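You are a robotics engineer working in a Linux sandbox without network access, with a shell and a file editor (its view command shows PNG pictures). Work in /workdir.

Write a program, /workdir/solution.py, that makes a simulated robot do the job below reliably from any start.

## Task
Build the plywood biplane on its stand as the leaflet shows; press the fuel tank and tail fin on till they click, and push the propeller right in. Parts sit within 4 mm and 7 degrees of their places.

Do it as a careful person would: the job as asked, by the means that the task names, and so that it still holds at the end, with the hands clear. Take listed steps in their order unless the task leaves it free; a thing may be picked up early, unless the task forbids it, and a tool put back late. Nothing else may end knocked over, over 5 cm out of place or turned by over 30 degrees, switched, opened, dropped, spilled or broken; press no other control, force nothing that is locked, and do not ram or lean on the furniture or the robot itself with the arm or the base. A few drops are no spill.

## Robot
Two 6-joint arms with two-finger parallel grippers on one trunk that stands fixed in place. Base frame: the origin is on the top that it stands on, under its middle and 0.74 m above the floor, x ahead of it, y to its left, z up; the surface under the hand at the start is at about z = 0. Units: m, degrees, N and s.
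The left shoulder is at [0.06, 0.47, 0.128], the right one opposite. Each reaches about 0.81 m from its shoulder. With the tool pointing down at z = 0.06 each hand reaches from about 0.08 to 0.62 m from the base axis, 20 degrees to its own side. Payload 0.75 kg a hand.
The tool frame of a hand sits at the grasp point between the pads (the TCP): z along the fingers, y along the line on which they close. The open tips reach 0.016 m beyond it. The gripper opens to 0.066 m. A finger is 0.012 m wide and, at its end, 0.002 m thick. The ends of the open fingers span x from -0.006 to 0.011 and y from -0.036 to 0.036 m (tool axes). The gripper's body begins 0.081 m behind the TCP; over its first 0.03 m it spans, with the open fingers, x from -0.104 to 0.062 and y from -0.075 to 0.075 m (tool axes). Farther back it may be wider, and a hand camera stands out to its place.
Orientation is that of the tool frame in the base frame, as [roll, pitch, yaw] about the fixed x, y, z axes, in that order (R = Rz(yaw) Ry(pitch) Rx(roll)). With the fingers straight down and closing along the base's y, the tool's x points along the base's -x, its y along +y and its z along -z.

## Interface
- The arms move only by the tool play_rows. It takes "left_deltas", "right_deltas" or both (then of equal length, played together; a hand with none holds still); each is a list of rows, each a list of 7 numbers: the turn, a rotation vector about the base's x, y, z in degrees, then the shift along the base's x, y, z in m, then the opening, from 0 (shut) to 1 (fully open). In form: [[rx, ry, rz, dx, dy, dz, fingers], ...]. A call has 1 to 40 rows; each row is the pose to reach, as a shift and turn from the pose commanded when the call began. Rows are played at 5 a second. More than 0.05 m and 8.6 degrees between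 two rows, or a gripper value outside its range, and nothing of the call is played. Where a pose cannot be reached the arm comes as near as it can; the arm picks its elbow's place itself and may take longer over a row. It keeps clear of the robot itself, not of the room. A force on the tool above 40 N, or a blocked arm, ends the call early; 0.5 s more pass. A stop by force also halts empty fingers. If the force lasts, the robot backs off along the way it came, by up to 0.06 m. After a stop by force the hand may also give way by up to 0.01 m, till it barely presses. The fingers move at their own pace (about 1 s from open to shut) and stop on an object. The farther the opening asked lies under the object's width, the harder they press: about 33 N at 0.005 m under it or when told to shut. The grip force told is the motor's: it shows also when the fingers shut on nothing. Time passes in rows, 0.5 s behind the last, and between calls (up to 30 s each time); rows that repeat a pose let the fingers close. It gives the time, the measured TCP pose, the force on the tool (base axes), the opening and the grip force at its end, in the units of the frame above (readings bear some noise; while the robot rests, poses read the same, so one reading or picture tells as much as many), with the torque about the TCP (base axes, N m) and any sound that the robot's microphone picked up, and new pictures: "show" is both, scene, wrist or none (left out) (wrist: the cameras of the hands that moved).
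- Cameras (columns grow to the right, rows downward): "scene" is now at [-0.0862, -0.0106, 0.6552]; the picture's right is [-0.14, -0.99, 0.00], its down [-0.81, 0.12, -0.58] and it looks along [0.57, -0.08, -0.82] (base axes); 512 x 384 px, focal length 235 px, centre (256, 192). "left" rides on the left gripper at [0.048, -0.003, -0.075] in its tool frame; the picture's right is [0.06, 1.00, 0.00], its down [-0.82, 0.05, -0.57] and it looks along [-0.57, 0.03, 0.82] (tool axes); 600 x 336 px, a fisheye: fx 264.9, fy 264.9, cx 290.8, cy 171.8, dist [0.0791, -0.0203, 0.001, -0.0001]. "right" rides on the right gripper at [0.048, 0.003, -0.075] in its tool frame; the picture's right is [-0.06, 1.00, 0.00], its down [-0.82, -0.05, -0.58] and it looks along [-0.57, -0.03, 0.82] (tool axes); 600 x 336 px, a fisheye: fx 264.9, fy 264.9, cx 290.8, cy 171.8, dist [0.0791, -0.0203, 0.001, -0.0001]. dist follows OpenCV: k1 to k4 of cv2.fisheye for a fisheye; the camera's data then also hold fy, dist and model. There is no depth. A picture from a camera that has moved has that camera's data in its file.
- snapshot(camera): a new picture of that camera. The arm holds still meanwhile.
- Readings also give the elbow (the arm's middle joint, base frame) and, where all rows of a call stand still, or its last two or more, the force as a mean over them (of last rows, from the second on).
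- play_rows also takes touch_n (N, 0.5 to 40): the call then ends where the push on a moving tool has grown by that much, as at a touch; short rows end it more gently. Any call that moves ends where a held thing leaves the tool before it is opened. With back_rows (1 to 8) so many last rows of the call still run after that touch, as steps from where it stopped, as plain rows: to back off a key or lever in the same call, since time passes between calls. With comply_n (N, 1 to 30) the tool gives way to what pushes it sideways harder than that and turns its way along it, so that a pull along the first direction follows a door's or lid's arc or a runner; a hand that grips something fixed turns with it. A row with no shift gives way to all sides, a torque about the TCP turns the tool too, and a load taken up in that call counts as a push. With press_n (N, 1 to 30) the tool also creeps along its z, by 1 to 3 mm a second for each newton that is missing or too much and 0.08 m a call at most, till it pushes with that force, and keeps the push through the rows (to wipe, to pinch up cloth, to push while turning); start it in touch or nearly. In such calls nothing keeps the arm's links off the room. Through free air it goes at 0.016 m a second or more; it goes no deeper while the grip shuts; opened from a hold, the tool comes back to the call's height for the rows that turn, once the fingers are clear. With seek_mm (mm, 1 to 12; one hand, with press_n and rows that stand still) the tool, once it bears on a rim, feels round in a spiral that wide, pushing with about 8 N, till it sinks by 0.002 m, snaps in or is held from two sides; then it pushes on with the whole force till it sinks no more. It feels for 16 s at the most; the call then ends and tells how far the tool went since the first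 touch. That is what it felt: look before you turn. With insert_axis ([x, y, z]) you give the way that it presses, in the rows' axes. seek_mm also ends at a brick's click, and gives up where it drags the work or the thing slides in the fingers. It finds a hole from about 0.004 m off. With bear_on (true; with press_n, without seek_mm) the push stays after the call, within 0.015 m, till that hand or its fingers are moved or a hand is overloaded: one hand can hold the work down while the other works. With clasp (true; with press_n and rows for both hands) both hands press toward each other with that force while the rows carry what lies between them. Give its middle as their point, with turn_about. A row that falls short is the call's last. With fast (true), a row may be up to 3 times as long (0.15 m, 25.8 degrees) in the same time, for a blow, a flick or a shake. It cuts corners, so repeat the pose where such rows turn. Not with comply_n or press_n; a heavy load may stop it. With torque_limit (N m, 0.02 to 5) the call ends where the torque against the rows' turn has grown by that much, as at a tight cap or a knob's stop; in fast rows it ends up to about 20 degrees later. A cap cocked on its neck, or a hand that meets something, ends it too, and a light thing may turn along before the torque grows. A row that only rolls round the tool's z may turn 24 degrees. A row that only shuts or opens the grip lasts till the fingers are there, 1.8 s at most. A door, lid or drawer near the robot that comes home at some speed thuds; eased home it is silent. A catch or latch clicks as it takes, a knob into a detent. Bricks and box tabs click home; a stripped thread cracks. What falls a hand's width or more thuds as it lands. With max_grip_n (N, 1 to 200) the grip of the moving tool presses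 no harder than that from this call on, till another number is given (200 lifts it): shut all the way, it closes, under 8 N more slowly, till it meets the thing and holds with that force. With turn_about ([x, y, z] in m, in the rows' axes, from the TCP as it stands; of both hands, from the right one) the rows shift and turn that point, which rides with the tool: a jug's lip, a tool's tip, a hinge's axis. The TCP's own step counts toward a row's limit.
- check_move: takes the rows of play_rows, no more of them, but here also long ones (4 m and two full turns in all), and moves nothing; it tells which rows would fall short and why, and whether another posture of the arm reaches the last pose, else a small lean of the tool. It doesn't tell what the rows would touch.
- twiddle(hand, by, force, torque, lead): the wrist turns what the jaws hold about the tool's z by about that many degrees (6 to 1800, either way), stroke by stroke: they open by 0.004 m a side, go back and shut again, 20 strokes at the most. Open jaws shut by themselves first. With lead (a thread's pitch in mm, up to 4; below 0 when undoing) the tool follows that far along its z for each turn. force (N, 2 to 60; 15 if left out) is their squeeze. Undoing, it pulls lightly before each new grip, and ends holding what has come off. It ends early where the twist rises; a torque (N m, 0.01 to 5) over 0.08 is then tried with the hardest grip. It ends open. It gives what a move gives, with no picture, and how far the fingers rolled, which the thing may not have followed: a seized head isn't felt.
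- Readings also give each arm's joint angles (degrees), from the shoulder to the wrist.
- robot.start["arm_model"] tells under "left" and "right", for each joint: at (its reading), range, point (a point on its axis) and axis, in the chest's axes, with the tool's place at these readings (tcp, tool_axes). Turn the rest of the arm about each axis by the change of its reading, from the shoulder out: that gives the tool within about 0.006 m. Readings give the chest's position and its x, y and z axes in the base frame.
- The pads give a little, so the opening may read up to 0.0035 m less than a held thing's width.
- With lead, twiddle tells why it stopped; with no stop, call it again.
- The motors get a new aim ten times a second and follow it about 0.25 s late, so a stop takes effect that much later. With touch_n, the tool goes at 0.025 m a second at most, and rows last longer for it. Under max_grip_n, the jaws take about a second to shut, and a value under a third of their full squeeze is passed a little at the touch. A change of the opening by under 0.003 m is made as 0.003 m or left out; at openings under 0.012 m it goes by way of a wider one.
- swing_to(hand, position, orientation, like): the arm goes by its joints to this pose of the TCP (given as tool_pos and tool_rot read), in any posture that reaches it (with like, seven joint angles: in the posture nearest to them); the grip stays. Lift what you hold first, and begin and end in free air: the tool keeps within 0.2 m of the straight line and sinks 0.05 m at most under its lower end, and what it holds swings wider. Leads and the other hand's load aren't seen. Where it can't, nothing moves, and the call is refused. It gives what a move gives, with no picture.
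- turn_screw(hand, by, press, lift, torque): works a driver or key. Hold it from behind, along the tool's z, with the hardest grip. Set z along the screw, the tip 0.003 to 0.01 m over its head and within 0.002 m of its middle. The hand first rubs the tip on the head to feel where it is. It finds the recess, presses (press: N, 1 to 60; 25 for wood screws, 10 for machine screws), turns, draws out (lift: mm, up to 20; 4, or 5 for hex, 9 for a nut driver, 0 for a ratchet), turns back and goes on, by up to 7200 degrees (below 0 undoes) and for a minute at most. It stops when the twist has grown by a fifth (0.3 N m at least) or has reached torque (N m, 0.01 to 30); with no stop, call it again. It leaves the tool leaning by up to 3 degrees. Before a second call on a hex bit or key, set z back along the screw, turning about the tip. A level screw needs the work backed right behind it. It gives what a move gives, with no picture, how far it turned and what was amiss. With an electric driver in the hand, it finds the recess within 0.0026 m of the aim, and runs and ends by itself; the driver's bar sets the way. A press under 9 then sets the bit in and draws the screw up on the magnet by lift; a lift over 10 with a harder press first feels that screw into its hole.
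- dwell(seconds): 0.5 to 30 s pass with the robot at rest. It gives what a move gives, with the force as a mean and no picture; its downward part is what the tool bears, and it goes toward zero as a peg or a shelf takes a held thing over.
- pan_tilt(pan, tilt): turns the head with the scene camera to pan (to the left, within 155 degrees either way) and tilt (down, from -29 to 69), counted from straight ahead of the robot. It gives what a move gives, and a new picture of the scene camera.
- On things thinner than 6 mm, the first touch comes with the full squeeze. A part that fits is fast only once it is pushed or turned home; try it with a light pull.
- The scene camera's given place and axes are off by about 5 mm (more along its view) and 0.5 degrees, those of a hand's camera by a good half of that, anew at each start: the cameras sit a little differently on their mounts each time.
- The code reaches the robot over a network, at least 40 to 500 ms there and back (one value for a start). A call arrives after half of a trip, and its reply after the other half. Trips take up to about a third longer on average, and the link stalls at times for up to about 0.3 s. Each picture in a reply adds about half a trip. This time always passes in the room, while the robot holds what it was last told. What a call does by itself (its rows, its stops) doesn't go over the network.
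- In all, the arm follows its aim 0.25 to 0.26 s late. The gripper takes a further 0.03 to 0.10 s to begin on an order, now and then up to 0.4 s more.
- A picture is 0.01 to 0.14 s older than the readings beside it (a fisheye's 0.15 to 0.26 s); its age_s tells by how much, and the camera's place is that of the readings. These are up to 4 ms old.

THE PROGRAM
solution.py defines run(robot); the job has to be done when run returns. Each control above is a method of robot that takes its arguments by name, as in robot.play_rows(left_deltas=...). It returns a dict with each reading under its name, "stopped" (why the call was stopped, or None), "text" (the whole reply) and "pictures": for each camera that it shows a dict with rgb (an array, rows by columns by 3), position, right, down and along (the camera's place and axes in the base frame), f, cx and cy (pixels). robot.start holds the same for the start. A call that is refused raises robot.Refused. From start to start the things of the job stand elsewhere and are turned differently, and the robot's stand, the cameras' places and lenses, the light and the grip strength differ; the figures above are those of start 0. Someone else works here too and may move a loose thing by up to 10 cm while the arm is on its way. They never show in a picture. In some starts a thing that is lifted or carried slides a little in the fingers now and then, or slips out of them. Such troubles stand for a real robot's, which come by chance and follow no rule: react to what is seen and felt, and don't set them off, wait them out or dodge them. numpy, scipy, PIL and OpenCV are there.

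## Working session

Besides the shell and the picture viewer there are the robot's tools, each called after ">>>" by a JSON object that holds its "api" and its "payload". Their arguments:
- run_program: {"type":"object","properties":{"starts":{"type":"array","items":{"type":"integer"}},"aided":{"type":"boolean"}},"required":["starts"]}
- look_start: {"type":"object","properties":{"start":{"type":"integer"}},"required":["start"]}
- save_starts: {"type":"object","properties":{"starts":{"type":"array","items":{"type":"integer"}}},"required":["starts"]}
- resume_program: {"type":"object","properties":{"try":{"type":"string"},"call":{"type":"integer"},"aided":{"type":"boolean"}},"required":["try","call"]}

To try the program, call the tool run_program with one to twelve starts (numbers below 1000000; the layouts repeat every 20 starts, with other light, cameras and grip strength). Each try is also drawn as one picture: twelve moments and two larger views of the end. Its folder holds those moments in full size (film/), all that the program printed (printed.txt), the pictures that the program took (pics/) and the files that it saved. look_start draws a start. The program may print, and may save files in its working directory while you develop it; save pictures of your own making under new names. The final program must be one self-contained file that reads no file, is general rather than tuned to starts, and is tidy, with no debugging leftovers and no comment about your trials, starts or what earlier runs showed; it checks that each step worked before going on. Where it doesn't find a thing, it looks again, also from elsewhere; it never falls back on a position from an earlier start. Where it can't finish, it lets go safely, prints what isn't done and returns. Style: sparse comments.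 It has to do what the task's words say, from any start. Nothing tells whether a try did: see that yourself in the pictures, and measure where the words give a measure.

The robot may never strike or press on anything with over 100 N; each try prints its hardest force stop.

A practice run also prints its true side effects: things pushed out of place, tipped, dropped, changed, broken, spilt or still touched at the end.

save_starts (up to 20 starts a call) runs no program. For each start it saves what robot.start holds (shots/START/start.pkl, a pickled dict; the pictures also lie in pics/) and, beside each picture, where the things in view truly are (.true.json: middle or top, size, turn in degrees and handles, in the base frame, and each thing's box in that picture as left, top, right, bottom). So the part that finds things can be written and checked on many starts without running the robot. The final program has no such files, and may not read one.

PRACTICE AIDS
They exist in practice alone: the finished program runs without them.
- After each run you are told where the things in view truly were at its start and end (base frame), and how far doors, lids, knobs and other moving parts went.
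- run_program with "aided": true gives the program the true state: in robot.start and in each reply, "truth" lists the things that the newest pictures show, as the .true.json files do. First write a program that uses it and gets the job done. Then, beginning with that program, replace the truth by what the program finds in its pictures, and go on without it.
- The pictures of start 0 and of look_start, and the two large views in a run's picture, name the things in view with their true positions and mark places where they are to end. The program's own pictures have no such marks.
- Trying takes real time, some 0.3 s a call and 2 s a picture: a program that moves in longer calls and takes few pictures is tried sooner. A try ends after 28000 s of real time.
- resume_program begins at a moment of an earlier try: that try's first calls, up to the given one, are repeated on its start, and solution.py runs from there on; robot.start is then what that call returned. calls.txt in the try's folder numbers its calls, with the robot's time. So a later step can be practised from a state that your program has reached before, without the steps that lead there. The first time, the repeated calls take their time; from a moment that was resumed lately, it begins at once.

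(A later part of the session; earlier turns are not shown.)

```bash
cd /workdir; bash tmp/events.sh 063 2>&1 | cut -c1-220 | head -120; cat tmp/ll.sh; cat tmp/events.sh
```

```text
== 401: 95 > withdraw lower wing |350 > askew tail -7.7 lift 0.5|354 > press fin (12, 19, 26)|
== 402: 88 !! play_rows stopped in row 9 (left hand): the he|89 > search lower wing|240 !! play_rows stopped in row 12 (left hand): the |241 > search upper wing|286 > press upper wing (6,)|299 TROUBLE the upper wing is n
== 403: 181 > press strut (6,)|239 !! play_rows stopped in row 6 (left hand): the h|240 > search upper wing|257 !! play_rows stopped in row 8 (left hand): the h|258 > search upper wing|279 !! play_rows stopped in row 9 (
== 404: 420 > press propeller (0.3,)|
== 405: 214 !! play_rows stopped in row 7 (left hand): the h|215 > search upper wing|264 > press upper wing (6,)|278 TROUBLE the upper wing is not home|316 TROUBLE the upper wing is not where it should be|332 > search up
== 406: 75 > move_aside fin|89 > put_down left|197 > withdraw strut |214 TROUBLE the strut is not where it should be|225 > search strut|247 !! play_rows right hand out of reach, approached|250 !! play_rows right hand out
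== 407: 95 > withdraw lower wing |183 > withdraw strut |426 > withdraw propeller |480 > press propeller (0.3,)|
== 408: 47 > search fin|253 > press upper wing (6,)|267 TROUBLE the upper wing is not home|469 > withdraw fin |
== 409: 113 !! play_rows stopped in row 7 (right hand): the |116 > search fuselage|450 > press propeller (0.3,)|
== 410: 445 > centre fin 52|461 > centre upper wing 48|
== 411: 240 > withdraw upper wing STUCK|244 TROUBLE the upper wing is not where it should be|246 !! play_rows stops so far: 1 | stopped in row 17|249 !! play_rows stops so far: 2 | stopped in row 17|252 !! play_rows left
== 412: 93 > withdraw lower wing |232 > withdraw upper wing |
awk -v a=$2 -v b=$3 '($1+0>=a && $1+0<=b)' /workdir/runs/$1/log.txt | grep -v saved | sed -E 's/ +/ /g; s/\[ /[/g; s/ \]/]/g; s/^([0-9]+) 0 /\1 /; s/read \[[^]]*\] //; s/ wing :[^ ]*//; s/ (fin|tank|prope|tailp|strut|under):[^ ]*//g' | cut -c1-${W:-140}
for r in runs/$1_*; do echo "== ${r: -3}: $(grep -E 'TROUBLE| > |!!' $r/log.txt | grep -v 'heard: snap$' | awk '$1>45' | grep -v 'recover\|look_over\|TROUBLE a move' | sed -E 's/^([0-9]+) [0-9]+ +/\1 /' | cut -c1-52 | head -14 | tr '\n' '|')"; done
```

```bash
cd /workdir && sed -n 1,400p src/i_job.py
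```

```text
from h_find import *
# ---------------------------------------------------------------- the job

LOOSENESS = spread(np.array([.2, .2, .3]), np.array([.5, 1.1, .6]))


class Fitting:
    """Joins a held part to its bearer: one corner of the joint goes in first and feels for the walls.

    A stage is the corner's place (x, y and height in mm from the joint's entry), the tilt and the push (N).
    """

    def __init__(self, job, arm, thing, corner):
        self.job, self.rig, self.arm, self.thing, self.part, self.corner = job, job.rig, arm, thing, PARTS[thing.name], corner
        self.axes, self.tip = self.part.mouth[:3, :3], apply(self.part.mouth, np.r_[corner * self.part.size / 2, 0])
        self.inward, self.depth = corner * (1 if self.part.male else -1), self.part.depth / MM
        self.stage, self.entered, self.fixed, self.grasp = np.r_[self.place(), 0, 0, 0, 0], False, None, thing.T
        # The stand slides under a firm push from the front, and the lower wing dips under a strut.
        self.firmness, self.give = (.35, 20 * DEG) if thing is job.propeller else (1, 10 * DEG)
        self.lean, self.dip = (1.25 if corner[0] * thing.place[0, 3] > 0 else .8, 1.5) if thing in job.struts else (1, 0)

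    def tool(self, stage):
        goal = self.job.goal(self.thing, self.entered) if self.fixed is None else self.fixed
        shift = self.axes @ (stage[:3] * MM + self.part.depth * Z)
        return goal @ pose(p=shift) @ tilted(self.part, self.corner, stage[3] * self.lean) @ inv(self.thing.T)

    def place(self):
        return ((apply(inv(self.job.goal(self.thing)) @ self.thing.pose(), self.tip) - self.tip) @ self.axes - self.part.depth * Z) / MM

    def go(self, place, tilt, push=(0, 0, 0), rows=8, tail=4):
        stage = np.r_[place, tilt, push]
        stages = np.linspace(self.stage, stage, rows + 1)[1:]
        pushes = self.firmness * stages[:, 4:] @ (self.job.goal(self.thing)[:3, :3] @ self.axes).T
        self.rig.follow(self.arm, [self.tool(s) for s in stages], apply(self.thing.T, self.tip), pushes, tail)
        self.stage = stage

    def line(self):
        """The x and y along which the part slides. Seen from above, the shaft may seem too high or low while it is in its hole."""
        return self.place()[:2] * (self.thing is self.job.propeller)

    def drift(self):
        """How far the bearer has already given way in the direction in which the corner feels."""
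        nominal = inv(self.job.goal(self.thing)) @ self.job.stand.pose() @ self.thing.place
        return (self.tip - apply(nominal, self.tip)) @ self.axes[:, :2] @ self.inward / MM

    def push(self, force, rows=8, tail=4):
        self.go(np.r_[self.line(), -self.depth], 0, -force * Z, rows, tail)

    def look(self, touched=True):
        bearer = self.job.bearer(self.thing)
        self.job.watch(self.arm, self.thing, touched, bearer)
        if not bearer.seen and self.job.backing(self.job.stand) < .5:
            raise Trouble('the %s is not where it should be' % bearer.name)
        if norm(between(self.grasp, self.thing.T)[3:]) > self.give:
            raise Trouble('the %s has turned in the fingers' % self.thing.name)
        place = self.place()
        self.thing.sunk = -place[2] > .4 * self.depth and abs(place[:2]).max() < 4
        return place

    def astray(self):
        """Whether the propeller's shaft is beside the hole, or is prising the nose up."""
        return self.thing is self.job.propeller and (abs(self.place()[:2]).max() > 5 or self.job.askew())

    def hover(self):
        rig, arm, aside = self.rig, self.arm, -2.6 * self.inward
        self.stage = np.r_[aside, 14, 1, 0, 0, 0]
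        if norm(self.place()) > 40:
            rig.travel(arm, self.tool(self.stage + [0, 0, 20, 0, 0, 0, 0]))
            self.look(False)
        rig.glide(arm, self.tool(self.stage), tail=4)
        self.look(False)
        self.stage[2] = 4
        for _ in range(3):
            rig.settle(arm, self.tool(self.stage), MM, apply(self.thing.T, self.tip), 1)
            if abs(self.look(False)[:2] - aside).max() < 1.3:
                break

    def enter(self):
        self.hover()
        if self.dip:
            self.fixed = self.job.goal(self.thing)
        self.go(np.r_[self.stage[:2], -.5 - self.dip], 1, -2 * Z)
        beyond, (likely, sure) = np.full(2, .6), (2, 2) if self.thing is self.job.propeller else (2.3, 3.4)
        for rows in (12, 6, 6, 6):
            self.go(np.r_[beyond * self.inward, -1 - self.dip], 1, np.r_[.2 * self.inward, -2], rows)
            place = self.look()
            short = -place[:2] * self.inward
            if -place[2] > (likely if short.max() < .7 else sure) or short.min() < -2 or self.job.askew():
                break
            beyond += np.clip(short + .8, 0, 2)
        self.stage[:3], self.fixed = place, None
        return -place[2] > (0 if abs(place[:2]).max() < 1.15 else likely - .1) and not self.astray()

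    def slide(self):
        self.go(np.r_[(self.stage[:2] + self.line()) / 2, self.stage[2] - .5], 0, np.r_[.1 * self.inward, -2], rows=10)
        height = self.look()[2] + self.depth
        self.entered = True
        if self.thing is self.job.upper_wing and height < self.depth - 1:
            # Lifted clear, the struts stand upright again.
            self.go([0, 0, 10 - self.depth], 0, rows=5, tail=8)
            self.look()
            self.go([0, 0, 5 - self.depth], 0, -Z, rows=6, tail=6)
            return self.look()[2] + self.depth < 9
        for force in (2.5,) if self.dip else (2.5, 4, 6):
            if height < (3.3 if self.thing.name in SNAPPING else 1) or height > self.depth - 1 or self.astray():
                break
            self.stage[2] = height - self.depth
            self.push(force, 6 + int(height), 6)
            height = self.look()[2] + self.depth
        return height < (10 if self.thing is self.job.propeller else min(4, self.depth / 2))

    def withdraw(self):
        """Draws the part out; if its bearer comes along, puts both back."""
        self.thing.sunk = False
        self.go(np.r_[self.line(), 10], 0, rows=10 - int(self.place()[2]) // 2)
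        if self.look()[2] > .7:
            return True
        self.entered = True
        self.push(2.5, 20, 6)
        return False

    def finish(self):
        job, thing = self.job, self.thing
        if thing.name in SNAPPING and self.place()[2] + self.depth < 5 and not job.askew():
            for force in (11, 17):
                if not job.clicked(thing):
                    self.push(force)
            self.push(1)
        if thing is job.propeller:
            self.push(2.5)
        else:
            self.rig.glide(self.arm, self.arm.pose(), tail=6)
        job.leave(thing)
        job.release(self.arm)
        job.watch(self.arm, thing, True, job.bearer(thing))


class Job(Finder):
    def __init__(self, robot):
        super().__init__(Rig(robot))
        self.done, self.tried, self.attempt = [], [], 0
        _, self.lower_wing, self.fuselage, *self.struts, self.upper_wing, self.tank, _, self.fin, self.propeller = self.parts
        self.stand.place = pose()
        for thing in self.parts:
            thing.place, thing.clicks, thing.stuck, thing.sunk = PARTS[thing.name].place.copy(), np.inf, False, False
        self.struts[1].place[0, 3] *= -1

    def bearer(self, thing):
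        return next(t for t in [self.stand] + self.parts if t.name == PARTS[thing.name].on)

    def goal(self, thing, upright=False):
        """Where a part belongs: on its bearer as that stands, or as it would stand if nothing tilted it."""
        bearer = self.lower_wing if upright and thing is self.upper_wing else self.bearer(thing)
        T = bearer.pose()
        if upright and bearer is not self.stand:
            mouth = PARTS[bearer.name].mouth
            G = self.goal(bearer, True) @ mouth
            T = G @ pose(rz(rotvec((inv(G) @ T @ mouth)[:3, :3])[2])) @ inv(mouth)
        return T @ inv(bearer.place) @ thing.place

    def planner(self, thing):
        return Planner(self.rig, thing, self.goal(thing))

    def foresee(self, thing, shift=0 * Z):
        """A planner for the time when the parts before this one are in their places."""
        k, S = self.parts.index(thing), shifted(self.stand.pose(), shift)
        obstacles = self.world.bodies(*self.parts[:k + 1], *self.rig.arms) + [(p.shape, S @ p.place) for p in self.parts[:k]]
        return Planner(self.rig, thing, S @ thing.place, obstacles)

    def misfit(self, thing):
        """How far a part's joint is aside, short of home and turned; the propeller's spin is told apart."""
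        mouth = PARTS[thing.name].mouth
        d = between(pose(), inv(self.goal(thing) @ mouth) @ thing.pose() @ mouth)
        return norm(d[:2]), d[2], norm(d[3:5] if thing is self.propeller else d[3:]), abs(d[5])

    def offset(self, thing, point=None):
        """How far a point of a part, its middle if none is given, is from its place, in the stand's axes."""
        point = thing.shape.mid if point is None else point
        return apply(inv(self.stand.pose()) @ thing.pose(), point) - apply(thing.place, point)

    def askew(self):
        """Whether the fuselage is lifted in its joint, or its tail swung to the edge of the post."""
        tail, joint = self.offset(self.fuselage, np.array([(0, 68, 20), (0, -29, 0)]) * MM)
        return self.tank in self.done and (abs(tail[0]) > 7.5 * MM or joint[2] > 3.3 * MM)

    def joined(self, thing):
        aside, short, turned, _ = self.misfit(thing)
        return aside < 4 * MM and -4 * MM < short < PARTS[thing.name].depth - MM and turned < 12 * DEG

    def home(self, thing, tolerance, angle=5 * DEG):
        return thing.seen and self.joined(thing) and self.misfit(thing)[1] < tolerance and self.misfit(thing)[2] < angle

    @staticmethod
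    def leans(thing, angle):
        return thing.pose()[2, 2] < np.cos(angle)

    def clicked(self, thing):
        return thing.name in SNAPPING and self.rig.clicks > thing.clicks

    def shaken(self):
        self.stand.loosen(spread(np.array([1, 1, .01]), np.array([.02, .02, .5])))
        for thing in self.done:
            thing.relax(inv(thing.parent.place) @ thing.place, LOOSENESS, .7)

    def watch(self, arm, thing, touched=False, *others):
        """Looks at a part in the hand, or about to be, and at the model."""
        if touched:
            self.shaken()
        if thing is arm.held:
            if arm.empty():
                raise Trouble('the %s has slipped out' % thing.name)
            thing.loosen(spread(.3, .6) if touched else spread(.1, .2), arm.pose() @ pose(p=PAD))
        self.rig.look(arm, thing, self.stand, *others)
        if not thing.seen:
            raise Trouble('the %s is not where it should be' % thing.name)

    # ------------------------------------------------------------ handling

    @staticmethod
    def hold(arm):
        """The grip that a hand truly has."""
        return Grip(inv(arm.held.T), arm.grip.width, arm.grip.cost)

    def reach(self, arm, thing, grip, where):
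        """Puts the open fingers round a part; where() gives its pose as each look corrects it."""
        rig = self.rig
        self.tried.append((arm, grip))
        if thing.parent not in rig.arms:
            rig.park(rig.other(arm))
        rig.fingers(arm, grip.opening)
        rig.travel(arm, backed(where() @ grip.T, .05))
        self.watch(arm, thing)
        rig.glide(arm, backed(where() @ grip.T, .024), tail=4)
        self.watch(arm, thing)
        rig.settle(arm, where() @ grip.T if thing.parent else grounded(thing.name, where(), grip, 0), 1.2 * MM, tries=2)

    def take(self, arm, thing, grip):
        self.reach(arm, thing, grip, thing.pose)
        self.rig.fingers(arm, 0)
        if abs(arm.width + 1.5 * MM - grip.width) > (3.5 + grip.askew / 4) * MM:
            thing.found = thing.parent is not None or self.attempt % 2 == 0
            raise Trouble('the fingers did not close on the %s' % thing.name)
        thing.attach(arm)
        thing.loosen(*thing.doubt())
        thing.loosen(spread(1.5, 2 + X * grip.askew * .6), arm.pose() @ pose(p=PAD))
        arm.held, arm.grip, thing.stuck, thing.sunk = thing, grip, False, False
        self.world.constrain(about(-apply(thing.pose() @ grip.T, PAD))[:3].T.dot(arm.pose()[:3, 1])[None] @ (thing.jacobian() - arm.jacobian()),
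                             -apply(thing.T @ grip.T, PAD)[1:2], np.eye(1) * (.4 * MM) ** 2)

    def choose(self, thing, to_fit=True):
        """The arm and grip to pick a part up with. One that lies in a corner, or is missed again and again, is dragged out first."""
        if thing.parent is None and self.attempt % 4 == 3:
            self.drag(thing)
        for tight in (False, False, True):
            planner = self.planner(thing)
            picks = planner.picks(tight, self.tried)
            if picks:
                plan = to_fit and planner.plan(picks)[1]
                return plan[0][:2] if plan else picks[0][1:]
            if not tight and thing.parent is None:
                self.drag(thing)
        pinches = planner.pinches()
        if not pinches:
            raise Trouble('no way to pick the %s up' % thing.name)
        return pinches[self.attempt % len(pinches)]

    def drag(self, thing):
        """Slides and turns a loose part to where there is more room round it, if there is such a place."""
        T, planner, skin = thing.pose(), self.planner(thing), thing.shape.skin
        others, length = planner.obstacles + FIXTURES, np.ptp(skin, axis=0).argmax()
        thirds = np.array_split(skin[skin[:, length].argsort()], 3)

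        def room(way, limit, up=0., bodies=others + GUARDS):
            return gap([(thing.shape, shifted(nudged(T, way), up * Z))], bodies, limit)

        def cramp(way):
            beside = sum(min(shape.nearest(apply(inv(B) @ nudged(T, way), third), .04) for shape, B in others + GUARDS) for third in thirds)
            return .15 * norm(way * [1, 1, 1, .1, .1, .1]) - min(beside, room(way, .1, .06), room(way, .1, .12))

        ways = [np.zeros(6)] + [np.r_[rz(heading * DEG) @ X * distance, spin * DEG * Z]
                                for heading in range(0, 360, 20) for distance in (.02, .05, .08) for spin in (0, -7, 7)]
        pinches, least = planner.pinches(), room(ways[0], .004, 0, others) - 3.5 * MM
        for way in itertools.takewhile(np.any, sorted(ways, key=cramp)):
            if all(room(share * way, .004, 0, others) >= least for share in np.linspace(0, 1, 10)):
                if self.tow(planner, pinches, way) if pinches else self.rake(thing, unit(T[:3, length] * [1, 1, 0]), way):
                    thing.found = False
                    return self.search_at(thing, apply(nudged(T, way), thing.shape.mid), []) or self.search(thing)

    def tow(self, planner, pinches, way):
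        """Slides a part along in one of these rough grips, if a hand can go that way."""
        rig, thing, T = self.rig, planner.thing, planner.thing.pose()
        for arm, grip in pinches:
            path = [shifted(nudged(T, share * way) @ grip.T, 2 * MM * Z) for share in np.linspace(0, 1, 6)]
            if strain(arm, path) < np.inf and planner.cramp(arm, path, grip.opening, MM) < np.inf:
                self.reach(arm, thing, grip, thing.pose)
                rig.fingers(arm, 0)
                rig.glide(arm, shifted(nudged(T, way) @ inv(T) @ arm.pose(), 2 * MM * Z))
                self.release(arm)
                return True
        return False

    def rake(self, thing, axis, way):
        """Slides a part along under the fingertips, open along the axis, if a hand can go that way."""
        T, width = thing.pose(), 24 * MM
        top = np.r_[thing.centre()[:2], apply(T, thing.shape.corners)[:, 2].max()]
        arm, tool, tip = self.poking(top, [axis], width, nudged(T, way) @ inv(T))

        def target(height=0., share=0.):
            return shifted(nudged(thing.pose(), share * way) @ inv(T) @ tool, height * Z)

        if arm:
            self.approach(arm, thing, target, tip, width)
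            rows = range(40)
            path = [target(0, share) for share in np.interp(rows, (7, 32), (0, 1))]
            self.rig.follow(arm, path, tip, np.outer(np.interp(rows, (0, 7, 35, 39), (0, 4, 4, 0)), -Z), 0)
            self.rig.glide(arm, target(.03, 1))
        return bool(arm)

    def pick(self, thing, to_fit=True):
        arm, grip = self.choose(thing, to_fit)
        self.take(arm, thing, grip)
        self.retreat(arm)
        self.watch(arm, thing)

    def release(self, arm):
        arm.held = None
        self.rig.fingers(arm, arm.width + 13 * MM)
        self.rig.glide(arm, backed(arm.pose(), .04))

    def way_up(self, arm):
        """Straight up, unless something overhangs what the hand holds."""
        others, load = self.world.bodies(arm, arm.held), (arm.held.shape, arm.held.T)

        def room(way, distances=(.005, .01, .02, .03, .04)):
            return min(self.rig.room(arm, ik(arm.side, shifted(arm.pose(), d * way)), others, .002, load=load) for d in distances)

        slanted = [unit(rz(angle * DEG) @ X + rise * Z) for rise in (1, .3) for angle in range(0, 360, 45)]
        return Z if room(Z, (.018, .03, .04)) > -MM else max([Z] + slanted, key=room)

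    def retreat(self, arm):
        """Draws a hand, with what it holds, back from what is near."""
        rig, thing = self.rig, arm.held
        if thing:
            aside, short, *_ = self.misfit(thing)
            way = self.goal(thing)[:3, :3] @ PARTS[thing.name].out if aside < .015 and abs(short) < .03 else self.way_up(arm)
            return rig.glide(arm, shifted(arm.pose(), .04 * way))
        if arm.opening == 0 and arm.width > 2 * MM:
            rig.fingers(arm, arm.width + 13 * MM)
        if rig.room(arm, arm.q + arm.bias, self.world.bodies(arm), .02) < .015:
            rig.glide(arm, backed(arm.pose(), .04))

    def leave(self, thing):
        """Notes that a part is left on its joint, down which it may slide."""
        short, part = self.misfit(thing)[1], PARTS[thing.name]
        thing.attach(self.bearer(thing))
        thing.T = shifted(thing.T, -max(short, 0) / 2 * part.out * part.out[2] - min(short, 0) * part.out)
        thing.loosen(spread(.4 + Z * (1 + abs(short) / MM / 2), 1.5 + Z * 5 * (thing is self.propeller)), thing.pose() @ part.mouth)

    def put_down(self, arm):
        """Lays a held part on a free spot of the table, turned so that it can be fitted from there."""
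        rig, thing, options = self.rig, arm.held, []
        others, R, planner = self.world.bodies(arm, thing), thing.pose()[:3, :3], self.foresee(thing)
        shunned = np.array([apply(self.stand.pose(), self.upper_wing.place[:3, 3]), *SHOULDER.values()])[:, :2]

        def effort(T):
            crowding = 40 * np.maximum([.18, .24, .24] - norm(shunned - apply(T, thing.shape.mid)[:2], axis=1), 0).sum()
            return strain(arm, [T @ inv(thing.T)]) + 2 * (T @ inv(thing.T))[2, 2] + crowding + 2 * norm(between(thing.pose(), T)[:3])

        def free(T, margin):
            return (effort(T) < np.inf and gap([(thing.shape, T)], others + FIXTURES, margin) >= margin
                    and rig.room(arm, ik(arm.side, T @ inv(thing.T)), others, .002, arm.width + .013) > 0)

        def prospect(T):
            planner.start = T
            return min(planner.plan(planner.picks(False))[0], 20)

        for margin in (.04, .015):
            for up, yaw in itertools.product([*rests(thing.name), R[2]], range(0, 360, 30)) if not options else ():
                level = rz(yaw * DEG) @ upright(R @ up) @ R
                heights = thing.shape.corners @ level[2]
                risk = 100 * np.ptp(heights) + 20 * (np.ptp(heights) > .04 or all(up @ rest < .99 for rest in rests(thing.name)))
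                spots = [pose(level, (x, y, 2 * MM - heights.min())) for x in np.arange(.12, .46, .055) for y in np.arange(-.33, .34, .055)]
                options += [(effort(T) + risk, T) for T in itertools.islice((T for T in sorted(spots, key=effort) if free(T, margin)), 1)]
        if not options:
            raise Trouble('no place to lay the %s down' % thing.name)
        T = min(sorted(options, key=lambda o: o[0])[:10], key=lambda o: o[0] + prospect(o[1]))[1] @ inv(thing.T)
        rig.travel(arm, shifted(T, .03 * Z))
        rig.glide(arm, T, tail=6)
        thing.attach(None)
        thing.loosen(spread(3, 5))
        self.release(arm)

    def move_aside(self, thing):
        if thing.parent not in self.rig.arms:
            self.locate(thing)
            self.pick(thing, False)
        self.put_down(thing.parent)
        self.locate(thing)

    def make_room(self, margin):
```

```bash
cd /workdir && sed -n 400,770p src/i_job.py
```

```text
    def make_room(self, margin):
        """Moves loose parts aside that the growing model would put out of reach if it came nearer by the margin."""
        for thing in self.parts[len(self.done) + 1:]:
            way = (thing.centre() - self.stand.centre()) * [1, 1, 0]
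            if thing.found and thing.parent is None and norm(way) < .25 and not self.foresee(thing, margin * unit(way)).picks(False):
                self.venture(self.move_aside, thing)

    def fetch(self, thing):
        """Gets a part into the hand that can fit it."""
        rig = self.rig
        for _ in range(5):
            if thing.parent not in rig.arms:
                self.pick(thing)
            giver = thing.parent
            plan = self.planner(thing).plan([(0, giver, self.hold(giver))])[1]
            if not plan:
                self.move_aside(thing)
            elif len(plan) == 1:
                return giver
            else:
                arm, grip, meeting = plan[1]
                rig.travel(giver, meeting @ inv(thing.T))
                self.watch(giver, thing)
                self.take(arm, thing, grip)
                rig.glide(giver, giver.pose(), tail=6)
                self.release(giver)
                rig.park(giver)
                self.watch(arm, thing)
        raise Trouble('no grip to fit the %s with' % thing.name)

    # ------------------------------------------------------------ building

    def seat(self, arm, thing):
        thing.attach(arm, inv(self.planner(thing).best_seating(arm, self.hold(arm))[1]))
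        used = []
        for _ in range(5):
            corners = self.planner(thing).corners(arm, self.hold(arm), self.goal(thing))
            if not corners or self.askew():
                break
            fittings = [(cost + 20 * used.count(tuple(corner)), Fitting(self, arm, thing, corner)) for cost, corner in corners]
            fitting = min(fittings, key=lambda f: f[0] + max(f[1].drift() - 2.5, 0))[1]
            used.append(tuple(fitting.corner))
            if fitting.enter() and fitting.slide() or not fitting.withdraw():
                return fitting.finish()
        raise Trouble('the %s does not go on' % thing.name)

    def poking(self, point, axes, width, move=pose()):
        """An arm, and a pose in which its fingertips, open along one of the axes, can press down on a point and move on from there."""
        options, obstacles, steps = [], self.world.bodies(self.propeller, *self.rig.arms), (pose(p=.004 * Z), pose(p=.03 * Z), shifted(move, .004 * Z))
        for arm, axis, sign, lean in itertools.product(self.rig.arms, axes, (1, -1), range(-45, 46, 15)):
            approach = turn(axis * lean * DEG) @ -Z
            R = np.c_[np.cross(axis * sign, approach), axis * sign, approach]
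            tip = np.array([4 - 4.9 * np.sign(round(R[2, 0], 2)), 0, 16]) * MM
            T = pose(R, point - R @ tip)
            options.append((strain(arm, [step @ T for step in steps]) + abs(lean) / 15, arm, T, tip))
        for cost, arm, T, tip in sorted(options, key=lambda o: o[0]):
            if cost < np.inf and all(self.rig.room(arm, ik(arm.side, step @ T), obstacles, .004, width) > .002 for step in steps):
                return arm, T, tip
        return None, None, None

    def approach(self, arm, thing, target, tip, width):
        """Brings the fingertips to rest just above their target on a part."""
        rig = self.rig
        rig.park(rig.other(arm))
        rig.travel(arm, target(.03))
        self.watch(arm, thing, True)
        rig.fingers(arm, width)
        rig.glide(arm, target(.008), tail=4)
        rig.look(arm, thing)
        rig.settle(arm, target(.003), MM, tip, 2)

    def press(self, thing, forces):
        """Presses a part down with the fingertips, harder each time, till it clicks."""
        rig, (point, axes, width) = self.rig, PARTS[thing.name].spot
        point, wide = np.array(point) * MM, width and max(width, 16) * MM
        arm, T, tip = self.poking(apply(thing.pose(), point), [self.stand.pose()[:3, :3] @ axis for axis in axes], wide)

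        def target(height=0.):
            return shifted(T, apply(thing.pose(), point) - apply(T, tip) + height * Z)

        if not arm:
            raise Trouble('no way to press on the %s' % thing.name)
        self.approach(arm, thing, target, tip, wide)
        rig.fingers(arm, width * MM)
        for before, force in zip([0, *forces], forces):
            rig.follow(arm, [target()] * 8, tip, np.outer(np.linspace(before, force, 8), -Z), 4)
            if self.clicked(thing):
                break
        rig.follow(arm, [target()] * 8, tip, np.outer(np.linspace(force, 0, 8), -Z), 0)
        rig.fingers(arm, wide)
        rig.glide(arm, target(.03))
        self.shaken()
        self.leave(thing)
        self.inspect(thing, self.bearer(thing))

    def bed_down(self, thing):
        if not self.home(thing, 1.5 * MM) or self.leans(thing, 5 * DEG):
            self.inspect(thing, self.bearer(thing))
        if thing.seen and self.joined(thing) and not self.home(thing, 1.5 * MM):
            self.press(thing, (6,))
        return self.home(thing, 2.3 * MM)

    def snap_on(self, thing):
        for forces in ((12, 19, 26), (22, 27)):
            if not self.clicked(thing) and thing.seen and self.joined(thing):
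                if self.askew():
                    raise Trouble('the model is askew')
                self.press(thing, forces)
        if thing is self.tank and not self.clicked(thing) and self.home(thing, 2 * MM):
            # Right down without a click, it is upside down.
            thing.attach(thing.parent, PARTS['tank'].alike[1])
        return self.clicked(thing)

    def secure(self, thing):
        """Presses a part on again if one has been heard to come undone."""
        if self.rig.clicks < len(SNAPPING):
            thing.clicks = self.rig.clicks
            self.inspect(thing, self.fuselage)
            self.press(thing, (12, 19, 26))

    def face(self, propeller):
        """Looks at the nose from the front; any touch may have spun the blades."""
        visited = []
        propeller.loosen(spread(0, 8 * Z), propeller.pose() @ PARTS['propeller'].mouth)
        while not visited or len(visited) < 3 and not propeller.seen:
            self.inspect(propeller, self.fuselage, visited=visited, side=-self.stand.pose()[:3, 1])

    def level_blades(self, propeller):
        """Lowers a fingertip on each blade till they stay level."""
        for _ in range(4):
            self.face(propeller)
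            if not propeller.seen or self.misfit(propeller)[3] < 4 * DEG:
                break
            self.press(propeller, (.3,))

    def trim(self, propeller):
        """Levels the blades, and pushes the propeller in again if that has drawn it out."""
        for _ in range(3):
            self.venture(self.level_blades, propeller)
            if self.home(propeller, 1.6 * MM, 7 * DEG):
                break
            self.done.remove(propeller)
            self.persist(self.fit, propeller)

    def push_in(self, thing):
        """Grips the propeller again where it sits till it is right in."""
        for tries_left in (2, 1, 0):
            self.face(thing)
            if not (tries_left and thing.seen and self.joined(thing)) or self.home(thing, 1.2 * MM):
                return self.home(thing, 2.3 * MM, 7 * DEG)
            arm, grip = self.choose(thing)
            self.take(arm, thing, grip)
            self.watch(arm, thing, True, self.fuselage)
            fitting = Fitting(self, arm, thing, CORNERS[0])
            self.rig.glide(arm, fitting.tool(fitting.stage), speed=.008)
            fitting.push(2.5)
            fitting.look()
            fitting.finish()

    def fit(self, thing):
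        if thing.parent in self.rig.arms:
            self.regain(thing)
        if self.askew():
            self.true_up(self.fuselage)
        if not self.clicked(thing):
            if thing.parent not in self.rig.arms:
                self.locate(thing)
            if thing.parent is not self.bearer(thing) or thing.stuck or not self.joined(thing):
                self.seat(self.fetch(thing), thing)
        if not (self.snap_on if thing.name in SNAPPING else self.push_in if thing is self.propeller else self.bed_down)(thing):
            thing.stuck = True
            raise Trouble('the %s is not home' % thing.name)
        thing.relax(inv(thing.parent.place) @ thing.place, LOOSENESS, .5)
        self.done.append(thing)

    def level(self, fuselage):
        """Presses the fuselage down if a strut has tipped the wing under it."""
        if abs((inv(self.stand.pose()) @ self.lower_wing.pose())[2, 0]) > np.sin(2.5 * DEG):
            self.press(fuselage, (6,))

    def centre(self, thing, among):
        """Nearly shuts the fingers, in one of these grips, round the place where a part belongs."""
        for _, arm, grip in self.planner(thing).picks(False, self.tried, among)[:1]:
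            self.reach(arm, thing, grip, lambda: self.stand.pose() @ thing.place)
            self.rig.fingers(arm, grip.width + 1.2 * MM)
            self.release(arm)

    def reseat(self):
        """Lifts the model by its tank till the struts stand free, and lowers it squarely."""
        rig, tank = self.rig, self.tank
        arm, grip = self.choose(tank, False)
        self.reach(arm, tank, grip, tank.pose)
        rig.fingers(arm, 0)
        T = self.stand.pose() @ tank.place @ inv(tank.pose()) @ arm.pose()
        rig.glide(arm, shifted(T, 8.5 * MM * Z), speed=.005, tail=10)
        rig.follow(arm, [shifted(T, h * MM * Z) for h in np.linspace(8, 0, 20)], pushes=np.outer(np.geomspace(.3, 3, 20), -Z))
        rig.glide(arm, arm.pose(), tail=6)
        self.release(arm)
        for thing in self.done:
            thing.relax(inv(thing.parent.place) @ thing.place, 2 * LOOSENESS, .3)

    def true_up(self, fuselage):
        """Sets the model square on its stand where the play of the joints has added up."""
        for tries_left in (5, 4, 3, 2, 1, 0):
            self.shaken()
            fuselage.loosen(spread(.5, 1))
            visited = []
            for _ in range(2):
                self.inspect(self.stand, fuselage, self.upper_wing, distance=.26, visited=visited)
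            if tries_left and (self.askew() or max(norm(self.offset(self.tank)), *(abs(self.offset(t)[2]) for t in self.done)) > 2 * MM):
                self.reseat()
            elif not tries_left or self.fin not in self.done:
                break
            elif abs(self.offset(self.fin)[0]) > 2.2 * MM:
                self.centre(self.fin, [grip for grip in grips('fin') if grip.width < 7 * MM])
            elif max(abs(self.offset(strut)[1]) for strut in self.struts) > 2.2 * MM:
                middle = [grip for grip in grips('upper wing') if norm(apply(grip.T, PAD)) < MM]
                self.centre(self.upper_wing, [Grip(shifted(grip.T, x * X), grip.width, 0) for grip in middle for x in (-.092, .092)])
            else:
                break

    def audit(self, thing):
        """Strikes a fitted part off the list if no look finds it in its place."""
        visited = []
        while not (self.home(thing, 3 * MM, 7 * DEG) and thing.fit.support > .6):
            if len(visited) == 3:
                return self.done.remove(thing)
            self.inspect(thing, self.bearer(thing), visited=visited)

    def take_stock(self):
        """Audits all fitted parts, and returns those that are gone from the model."""
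        gone = []
        for thing in self.done[::-1]:
            self.persist(self.audit, thing)
            gone += [thing] * (thing not in self.done and not thing.seen)
        for thing in gone:
            thing.found = False
        return gone

    def add(self, thing):
        """Fits the next part, with what has to be done before and after it."""
        if thing in self.struts and self.upper_wing in self.done:
            self.done.remove(self.upper_wing)
            self.persist(self.move_aside, self.upper_wing)
        if thing in (self.lower_wing, self.upper_wing):
            self.make_room(.015 * (thing is self.lower_wing))
        thing.clicks = self.rig.clicks
        self.persist(self.fit, thing)
        if thing in self.struts:
            self.venture(self.level, self.fuselage)
        if thing is self.fin and self.leans(thing, 2.5 * DEG):
            self.venture(self.true_up, self.fuselage)
        if thing in (*self.struts, self.upper_wing):
            for strut in [t for t in self.struts if t in self.done]:
                self.persist(self.audit, strut)

    def build(self):
        for _ in range(2 * len(self.parts)):
            thing = next((t for t in self.parts if t not in self.done), None)
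            if thing is None:
                break
            try:
                self.add(thing)
            except Trouble:
                # A model that has fallen apart is built anew, unless parts of it have clicked together.
                self.persist(self.let_go, thing)
                gone = self.take_stock()
                if not gone or self.rig.clicks:
                    raise
                for part in gone[::-1]:
                    self.persist(self.search, part, 3)
        if len(self.done) == len(self.parts):
            self.venture(self.true_up, self.fuselage)
            for thing in self.fin, self.tank:
                self.venture(self.secure, thing)
            self.trim(self.propeller)
        self.take_stock()

    # ------------------------------------------------------------ mishaps

    def persist(self, action, thing, attempts=10):
        self.tried = []
        for self.attempt in range(attempts):
            try:
                if self.attempt:
                    self.recover(thing)
                return action(thing)
            except (Trouble, self.rig.robot.Refused, ValueError, cv2.error) as trouble:
                print(trouble)
        raise Trouble('giving up on the %s' % thing.name)

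    def venture(self, action, thing):
        """Tries a step that the job may do without."""
        try:
            self.persist(action, thing, 4)
        except Trouble:
            self.persist(self.let_go, thing)

    def recover(self, thing):
        """Finds out what the hands still hold, and gets them clear."""
        rig = self.rig
        rig.call('dwell', seconds=1)
        for name in HOLDERS:
            self.furniture[name].loosen(*self.furniture[name].doubt())
        # A part that sits in its joint is let go of: pulling on it might lift the model.
        seated = self.clicked(thing) or thing.sunk and thing.parent in rig.arms
        holders = [arm for arm in rig.arms if arm.held and not arm.empty() and not seated]
        for arm in rig.arms:
            arm.held = thing if arm in holders and (arm is thing.parent or thing.parent not in holders) else None
            if arm.held and arm is not thing.parent:
                thing.attach(arm)
        freed = thing.parent in rig.arms and not holders
        if freed and (seated or self.joined(thing)):
            rig.glide(thing.parent, thing.parent.pose(), tail=6)
            self.leave(thing)
            if not self.joined(thing):
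                thing.relax(inv(thing.parent.place) @ thing.place, 9 * LOOSENESS, 0)
        elif freed:
            self.lose(thing)
        for arm in sorted(rig.arms, key=lambda arm: arm.held is not None):
            if arm.held is None or rig.room(arm, arm.q + arm.bias, self.world.bodies(arm, thing), .03, load=(thing.shape, thing.T)) < .03:
                self.retreat(arm)
        if holders or freed and thing.found:
            self.look_over()

    def lose(self, thing):
        """Notes that a part has dropped. Over its place, the upper wing may have come to lie on the struts."""
        aside, short, *_ = self.misfit(thing)
        thing.attach(None)
        thing.found = thing is self.upper_wing and aside < .05
        if thing.found:
            thing.T = shifted(thing.T, (PARTS[thing.name].depth - short) * Z)
            thing.loosen(spread(np.array([15, 15, 4]), 8))

    def regain(self, thing):
        """Sees how a part lies in the hand; if that isn't plain, or after several mishaps, lays it down."""
        arm = thing.parent
        thing.loosen(*thing.doubt())
        self.rig.look(arm, thing)
        if self.attempt % 3 == 0 or not thing.seen or thing.fit.support < .75:
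            self.put_down(arm)

    def let_go(self, thing):
        if not self.attempt:
            self.recover(thing)
        if thing.parent in self.rig.arms:
            self.put_down(thing.parent)

    def wind_up(self):
        """Lays down what is still held and takes the hands away."""
        for thing in self.parts:
            if thing.parent in self.rig.arms:
                with contextlib.suppress(Trouble):
                    self.persist(self.let_go, thing, 3)
        with contextlib.suppress(Trouble):
            self.persist(lambda _: self.clear_view(), self.propeller, 3)


def run(robot):
    job = Job(robot)
    try:
        job.persist(lambda _: job.survey(), job.parts[0], 3)
        job.build()
    except Trouble as trouble:
        print(trouble)
    job.wind_up()
    missing = [thing.name for thing in job.parts if thing not in job.done or norm(job.offset(thing)) > 4 * MM]
    missing += ['a click'] * (job.rig.clicks < len(SNAPPING))
    print('Not done: ' + ', '.join(missing) if missing else 'The biplane is built.')
```

```bash
cd /workdir && grep -nE 'TROUBLE| > |!!' runs/063_start411/log.txt | awk -F: '{ $1=""; print}' | sed -E 's/ +/ /g' | cut -c1-150 | sed -n 1,90p
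```

```text
 23 0 > search fuselage
 30 0 > search tank
 38 0 > search fin
 240 576 > withdraw upper wing STUCK
 244 0 TROUBLE the upper wing is not where it should be
 244 0 > recover upper wing
 246 590 !! play_rows stops so far 1 | stopped in row 17 (left hand) the arm was blocked; the commanded pose is now the measured one
 246 590 TROUBLE a move ended early stopped in row 17 (left hand) the arm was blocked; the commanded pose is now the measured one
 246 590 > recover upper wing
 249 599 !! play_rows stops so far 2 | stopped in row 17 (left hand) the arm was blocked; the commanded pose is now the measured one
 249 599 TROUBLE a move ended early stopped in row 17 (left hand) the arm was blocked; the commanded pose is now the measured one
 249 599 > recover upper wing
 252 603 !! play_rows left hand out of reach, approached as far as the arm can row 2 (row 2 joint 3, 5 at its end (1 is at the shoulder); short by 0.0
 252 603 TROUBLE a move ended early out of reach
 252 603 > recover upper wing
 258 0 > look_over
 262 0 > look_over
 264 630 > search upper wing
 269 0 > drag upper wing
 269 0 > drag upper wing
 281 682 !! play_rows heard thud | stops so far 2 | stopped in row 14 (right hand) the held thing left the tool; the commanded pose is now the measure
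 281 682 TROUBLE a move ended early stopped in row 14 (right hand) the held thing left the tool; the commanded pose is now the measured one
 281 682 > recover upper wing
 282 684 > search upper wing
 337 0 > AUDIT FAILED strut [-0.3 0.1 0.8 -0.6 -0.4 1.2]
 337 0 > move_aside upper wing
 350 0 > put_down right
 360 0 > look_over
 364 0 > look_over
 366 910 > search strut
 399 1029 !! play_rows right hand out of reach, approached as far as the arm can row 20 (row 20 the arm can't take that pose from this posture; short 
 399 1029 TROUBLE a move ended early out of reach
 431 0 TROUBLE no place to look from
 433 0 TROUBLE the strut is not to be found
 433 0 > recover strut
 434 1160 > search strut
 504 0 TROUBLE no place to look from
 506 0 TROUBLE the strut is not to be found
 506 0 > recover strut
 507 1437 > search strut
 574 0 TROUBLE no place to look from
 576 0 TROUBLE the strut is not to be found
 576 0 > recover strut
 577 1703 > search strut
 645 0 TROUBLE no place to look from
 647 0 TROUBLE the strut is not to be found
 647 0 > recover strut
 648 1970 > search strut
 715 0 TROUBLE no place to look from
 717 0 TROUBLE the strut is not to be found
 717 0 > recover strut
 718 2229 > search strut
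 784 0 TROUBLE no place to look from
 786 0 TROUBLE the strut is not to be found
 786 0 > recover strut
 787 2481 > search strut
 857 0 TROUBLE no place to look from
 859 0 TROUBLE the strut is not to be found
 859 0 > recover strut
 860 2783 > search strut
 929 0 TROUBLE no place to look from
 931 0 TROUBLE the strut is not to be found
 931 0 > recover strut
 932 3051 > search strut
 1001 0 TROUBLE no place to look from
 1003 0 TROUBLE the strut is not to be found
 1003 0 > recover strut
 1004 3324 > search strut
 1073 0 TROUBLE no place to look from
 1075 0 TROUBLE the strut is not to be found
 1075 0 TROUBLE giving up on the strut
 1075 0 > recover strut
```

```bash
cd /workdir && W=170 bash tmp/ll.sh 063_start411 215 260
```

```text
216 look *upper:0.55/240
218 look *upper:0.49/260
222 531 took upper wing w 46.7 [0.8 0. -0.8 -0.2 0. -0.]
224 look *upper:0.93/254
224 plan upper wing 1.0 [('left', 48, [2.0, -0.0, 2.0], [-0.5, 0.0, -0.9])]
226 look *stand:0.93/25 fusel:0.98/114 *fusel:0.77/56 *upper:0.87/251
226 stage [2.6 2.6 14. 1. 0. 0. 0.] seen [7.3 3.7 34.5] rot [-0.4 -0.5 0.1] S [244.8 -58.3]
228 look *stand:0.96/38 fusel:0.98/122 *fusel:0.92/64 *upper:0.89/248
228 stage [2.6 2.6 14. 1. 0. 0. 0.] seen [3.6 0.7 13.2] rot [-0.1 -0.2 0.3] S [244.8 -58.3]
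230 look *stand:0.88/47 fusel:0.98/120 *fusel:0.92/76 *upper:0.88/253
230 stage [2.6 2.6 4. 1. 0. 0. 0.] seen [2.3 1.8 1.1] rot [0.3 0.1 0.1] S [244.8 -58.3]
233 look *stand:0.83/47 fusel:0.99/115 *fusel:0.93/85 *upper:0.88/255
233 stage [-0.6 -0.6 -1. 1. -0.2 -0.2 -2.] seen [2.9 1.8 -0.6] rot [-1.1 1. 0.6] S [245. -58.5]
235 look *stand:0.95/36 fusel:0.98/114 *fusel:0.85/83 *upper:0.85/257
235 stage [-2.6 -2.6 -1. 1. -0.2 -0.2 -2.] seen [3. 2.9 0.2] rot [-3.9 2.3 0.6] S [244.5 -56.9]
237 look *stand:0.85/50 fusel:0.99/115 *fusel:0.88/80 *upper:0.81/255
237 stage [-4.6 -4.6 -1. 1. -0.2 -0.2 -2.] seen [0.5 -3.4 -1.] rot [-1.9 0.2 -0.2] S [243.8 -55.9]
239 look *stand:0.97/50 fusel:1.00/90 *fusel:0.79/91 *upper:0.90/237
239 stage [0. -0. 10. 0. 0. 0. 0.] seen [2.3 5.6 -2.8] rot [2.1 -0.7 0.4] S [245.1 -57.8]
240 576 > withdraw upper wing STUCK
244 look *stand:0.94/63 fusel:0.61/94 *fusel:0.85/168 *upper:0.05/139
244 TROUBLE the upper wing is not where it should be
244 > recover upper wing
246 590 !! play_rows stops so far: 1 | stopped in row 17 (left hand): the arm was blocked; the commanded pose is now the measured one
246 590 TROUBLE a move ended early: stopped in row 17 (left hand): the arm was blocked; the commanded pose is now the measured one
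246 590 > recover upper wing
249 599 !! play_rows stops so far: 2 | stopped in row 17 (left hand): the arm was blocked; the commanded pose is now the measured one
249 599 TROUBLE a move ended early: stopped in row 17 (left hand): the arm was blocked; the commanded pose is now the measured one
249 599 > recover upper wing
252 603 !! play_rows left hand out of reach, approached as far as the arm can: row 2 (row 2: joint 3, 5 at its end (1 is at the shoulder); short by 0.005 m and 0.0 degree
252 603 TROUBLE a move ended early: out of reach
252 603 > recover upper wing
258 look stand:0.95/68 fusel:1.00/35 fusel:0.89/176 *upper:0.08/113
258 misfit upper wing [7.5 10.9 4. 1.1]
258 > look_over
260 621 look stand:0.99/32 fusel:0.93/64 lower:0.95/22 fusel:0.88/31 upper:0.41/56
260 621 leaflet True [515. -42.]
```

```bash
cd /workdir && cat tmp/v.py | head -40; python3 tmp/v.py 063_start411 233 235 237 239 244 258 c2 s0.9; sed -n 228,256p runs/063_start411/calls.txt | cut -c1-220
```

```text
# tile overlays: v.py RUN n n n ... [cCOLS] [sSCALE]
import os,sys,cv2,numpy as np,glob; sys.path.insert(0,'/workdir/tmp')
from dev import tile
run=sorted(glob.glob('/workdir/runs/'+sys.argv[1]+'*'))[0] if not sys.argv[1].startswith('/') else sys.argv[1]; A=sys.argv[2:]
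A=[a if not a.isdigit() else str(min((int(f[:-4]) for f in os.listdir(run+'/ov')),key=lambda n:abs(n-int(a)+.1))) for a in A]
o={a[0]:a[1:] for a in A if not a[0].isdigit()}; sc=float(o.get('s',.7)); ims=[cv2.imread(f'{run}/ov/{a}.jpg') for a in A if a[0].isdigit()]
if 'z' in o: x,y,w,h=map(int,o['z'].split(',')); ims=[i[y:y+h,x:x+w] for i in ims]
tile([cv2.resize(i,None,fx=sc,fy=sc,interpolation=cv2.INTER_AREA if sc<1 else cv2.INTER_CUBIC) for i in ims],int(o.get('c',2)),'/workdir/tmp/o.png')
228 546.7 s snapshot
229 550.3 s play_rows
230 550.6 s snapshot
231 554.2 s play_rows
232 558.2 s play_rows
233 558.5 s snapshot
234 561.7 s play_rows
235 562.0 s snapshot
236 565.2 s play_rows
237 565.6 s snapshot
238 569.8 s play_rows
239 570.1 s snapshot
240 576.5 s play_rows
241 578.7 s play_rows
242 580.3 s play_rows
243 583.2 s play_rows
244 583.5 s snapshot
245 585.7 s dwell
246 590.5 s play_rows
247 592.4 s dwell
248 593.9 s swing_to
249 598.6 s play_rows
250 600.4 s dwell
251 601.8 s swing_to
252 603.0 s play_rows
253 604.9 s dwell
254 606.2 s swing_to
255 610.4 s play_rows
256 613.9 s play_rows
```

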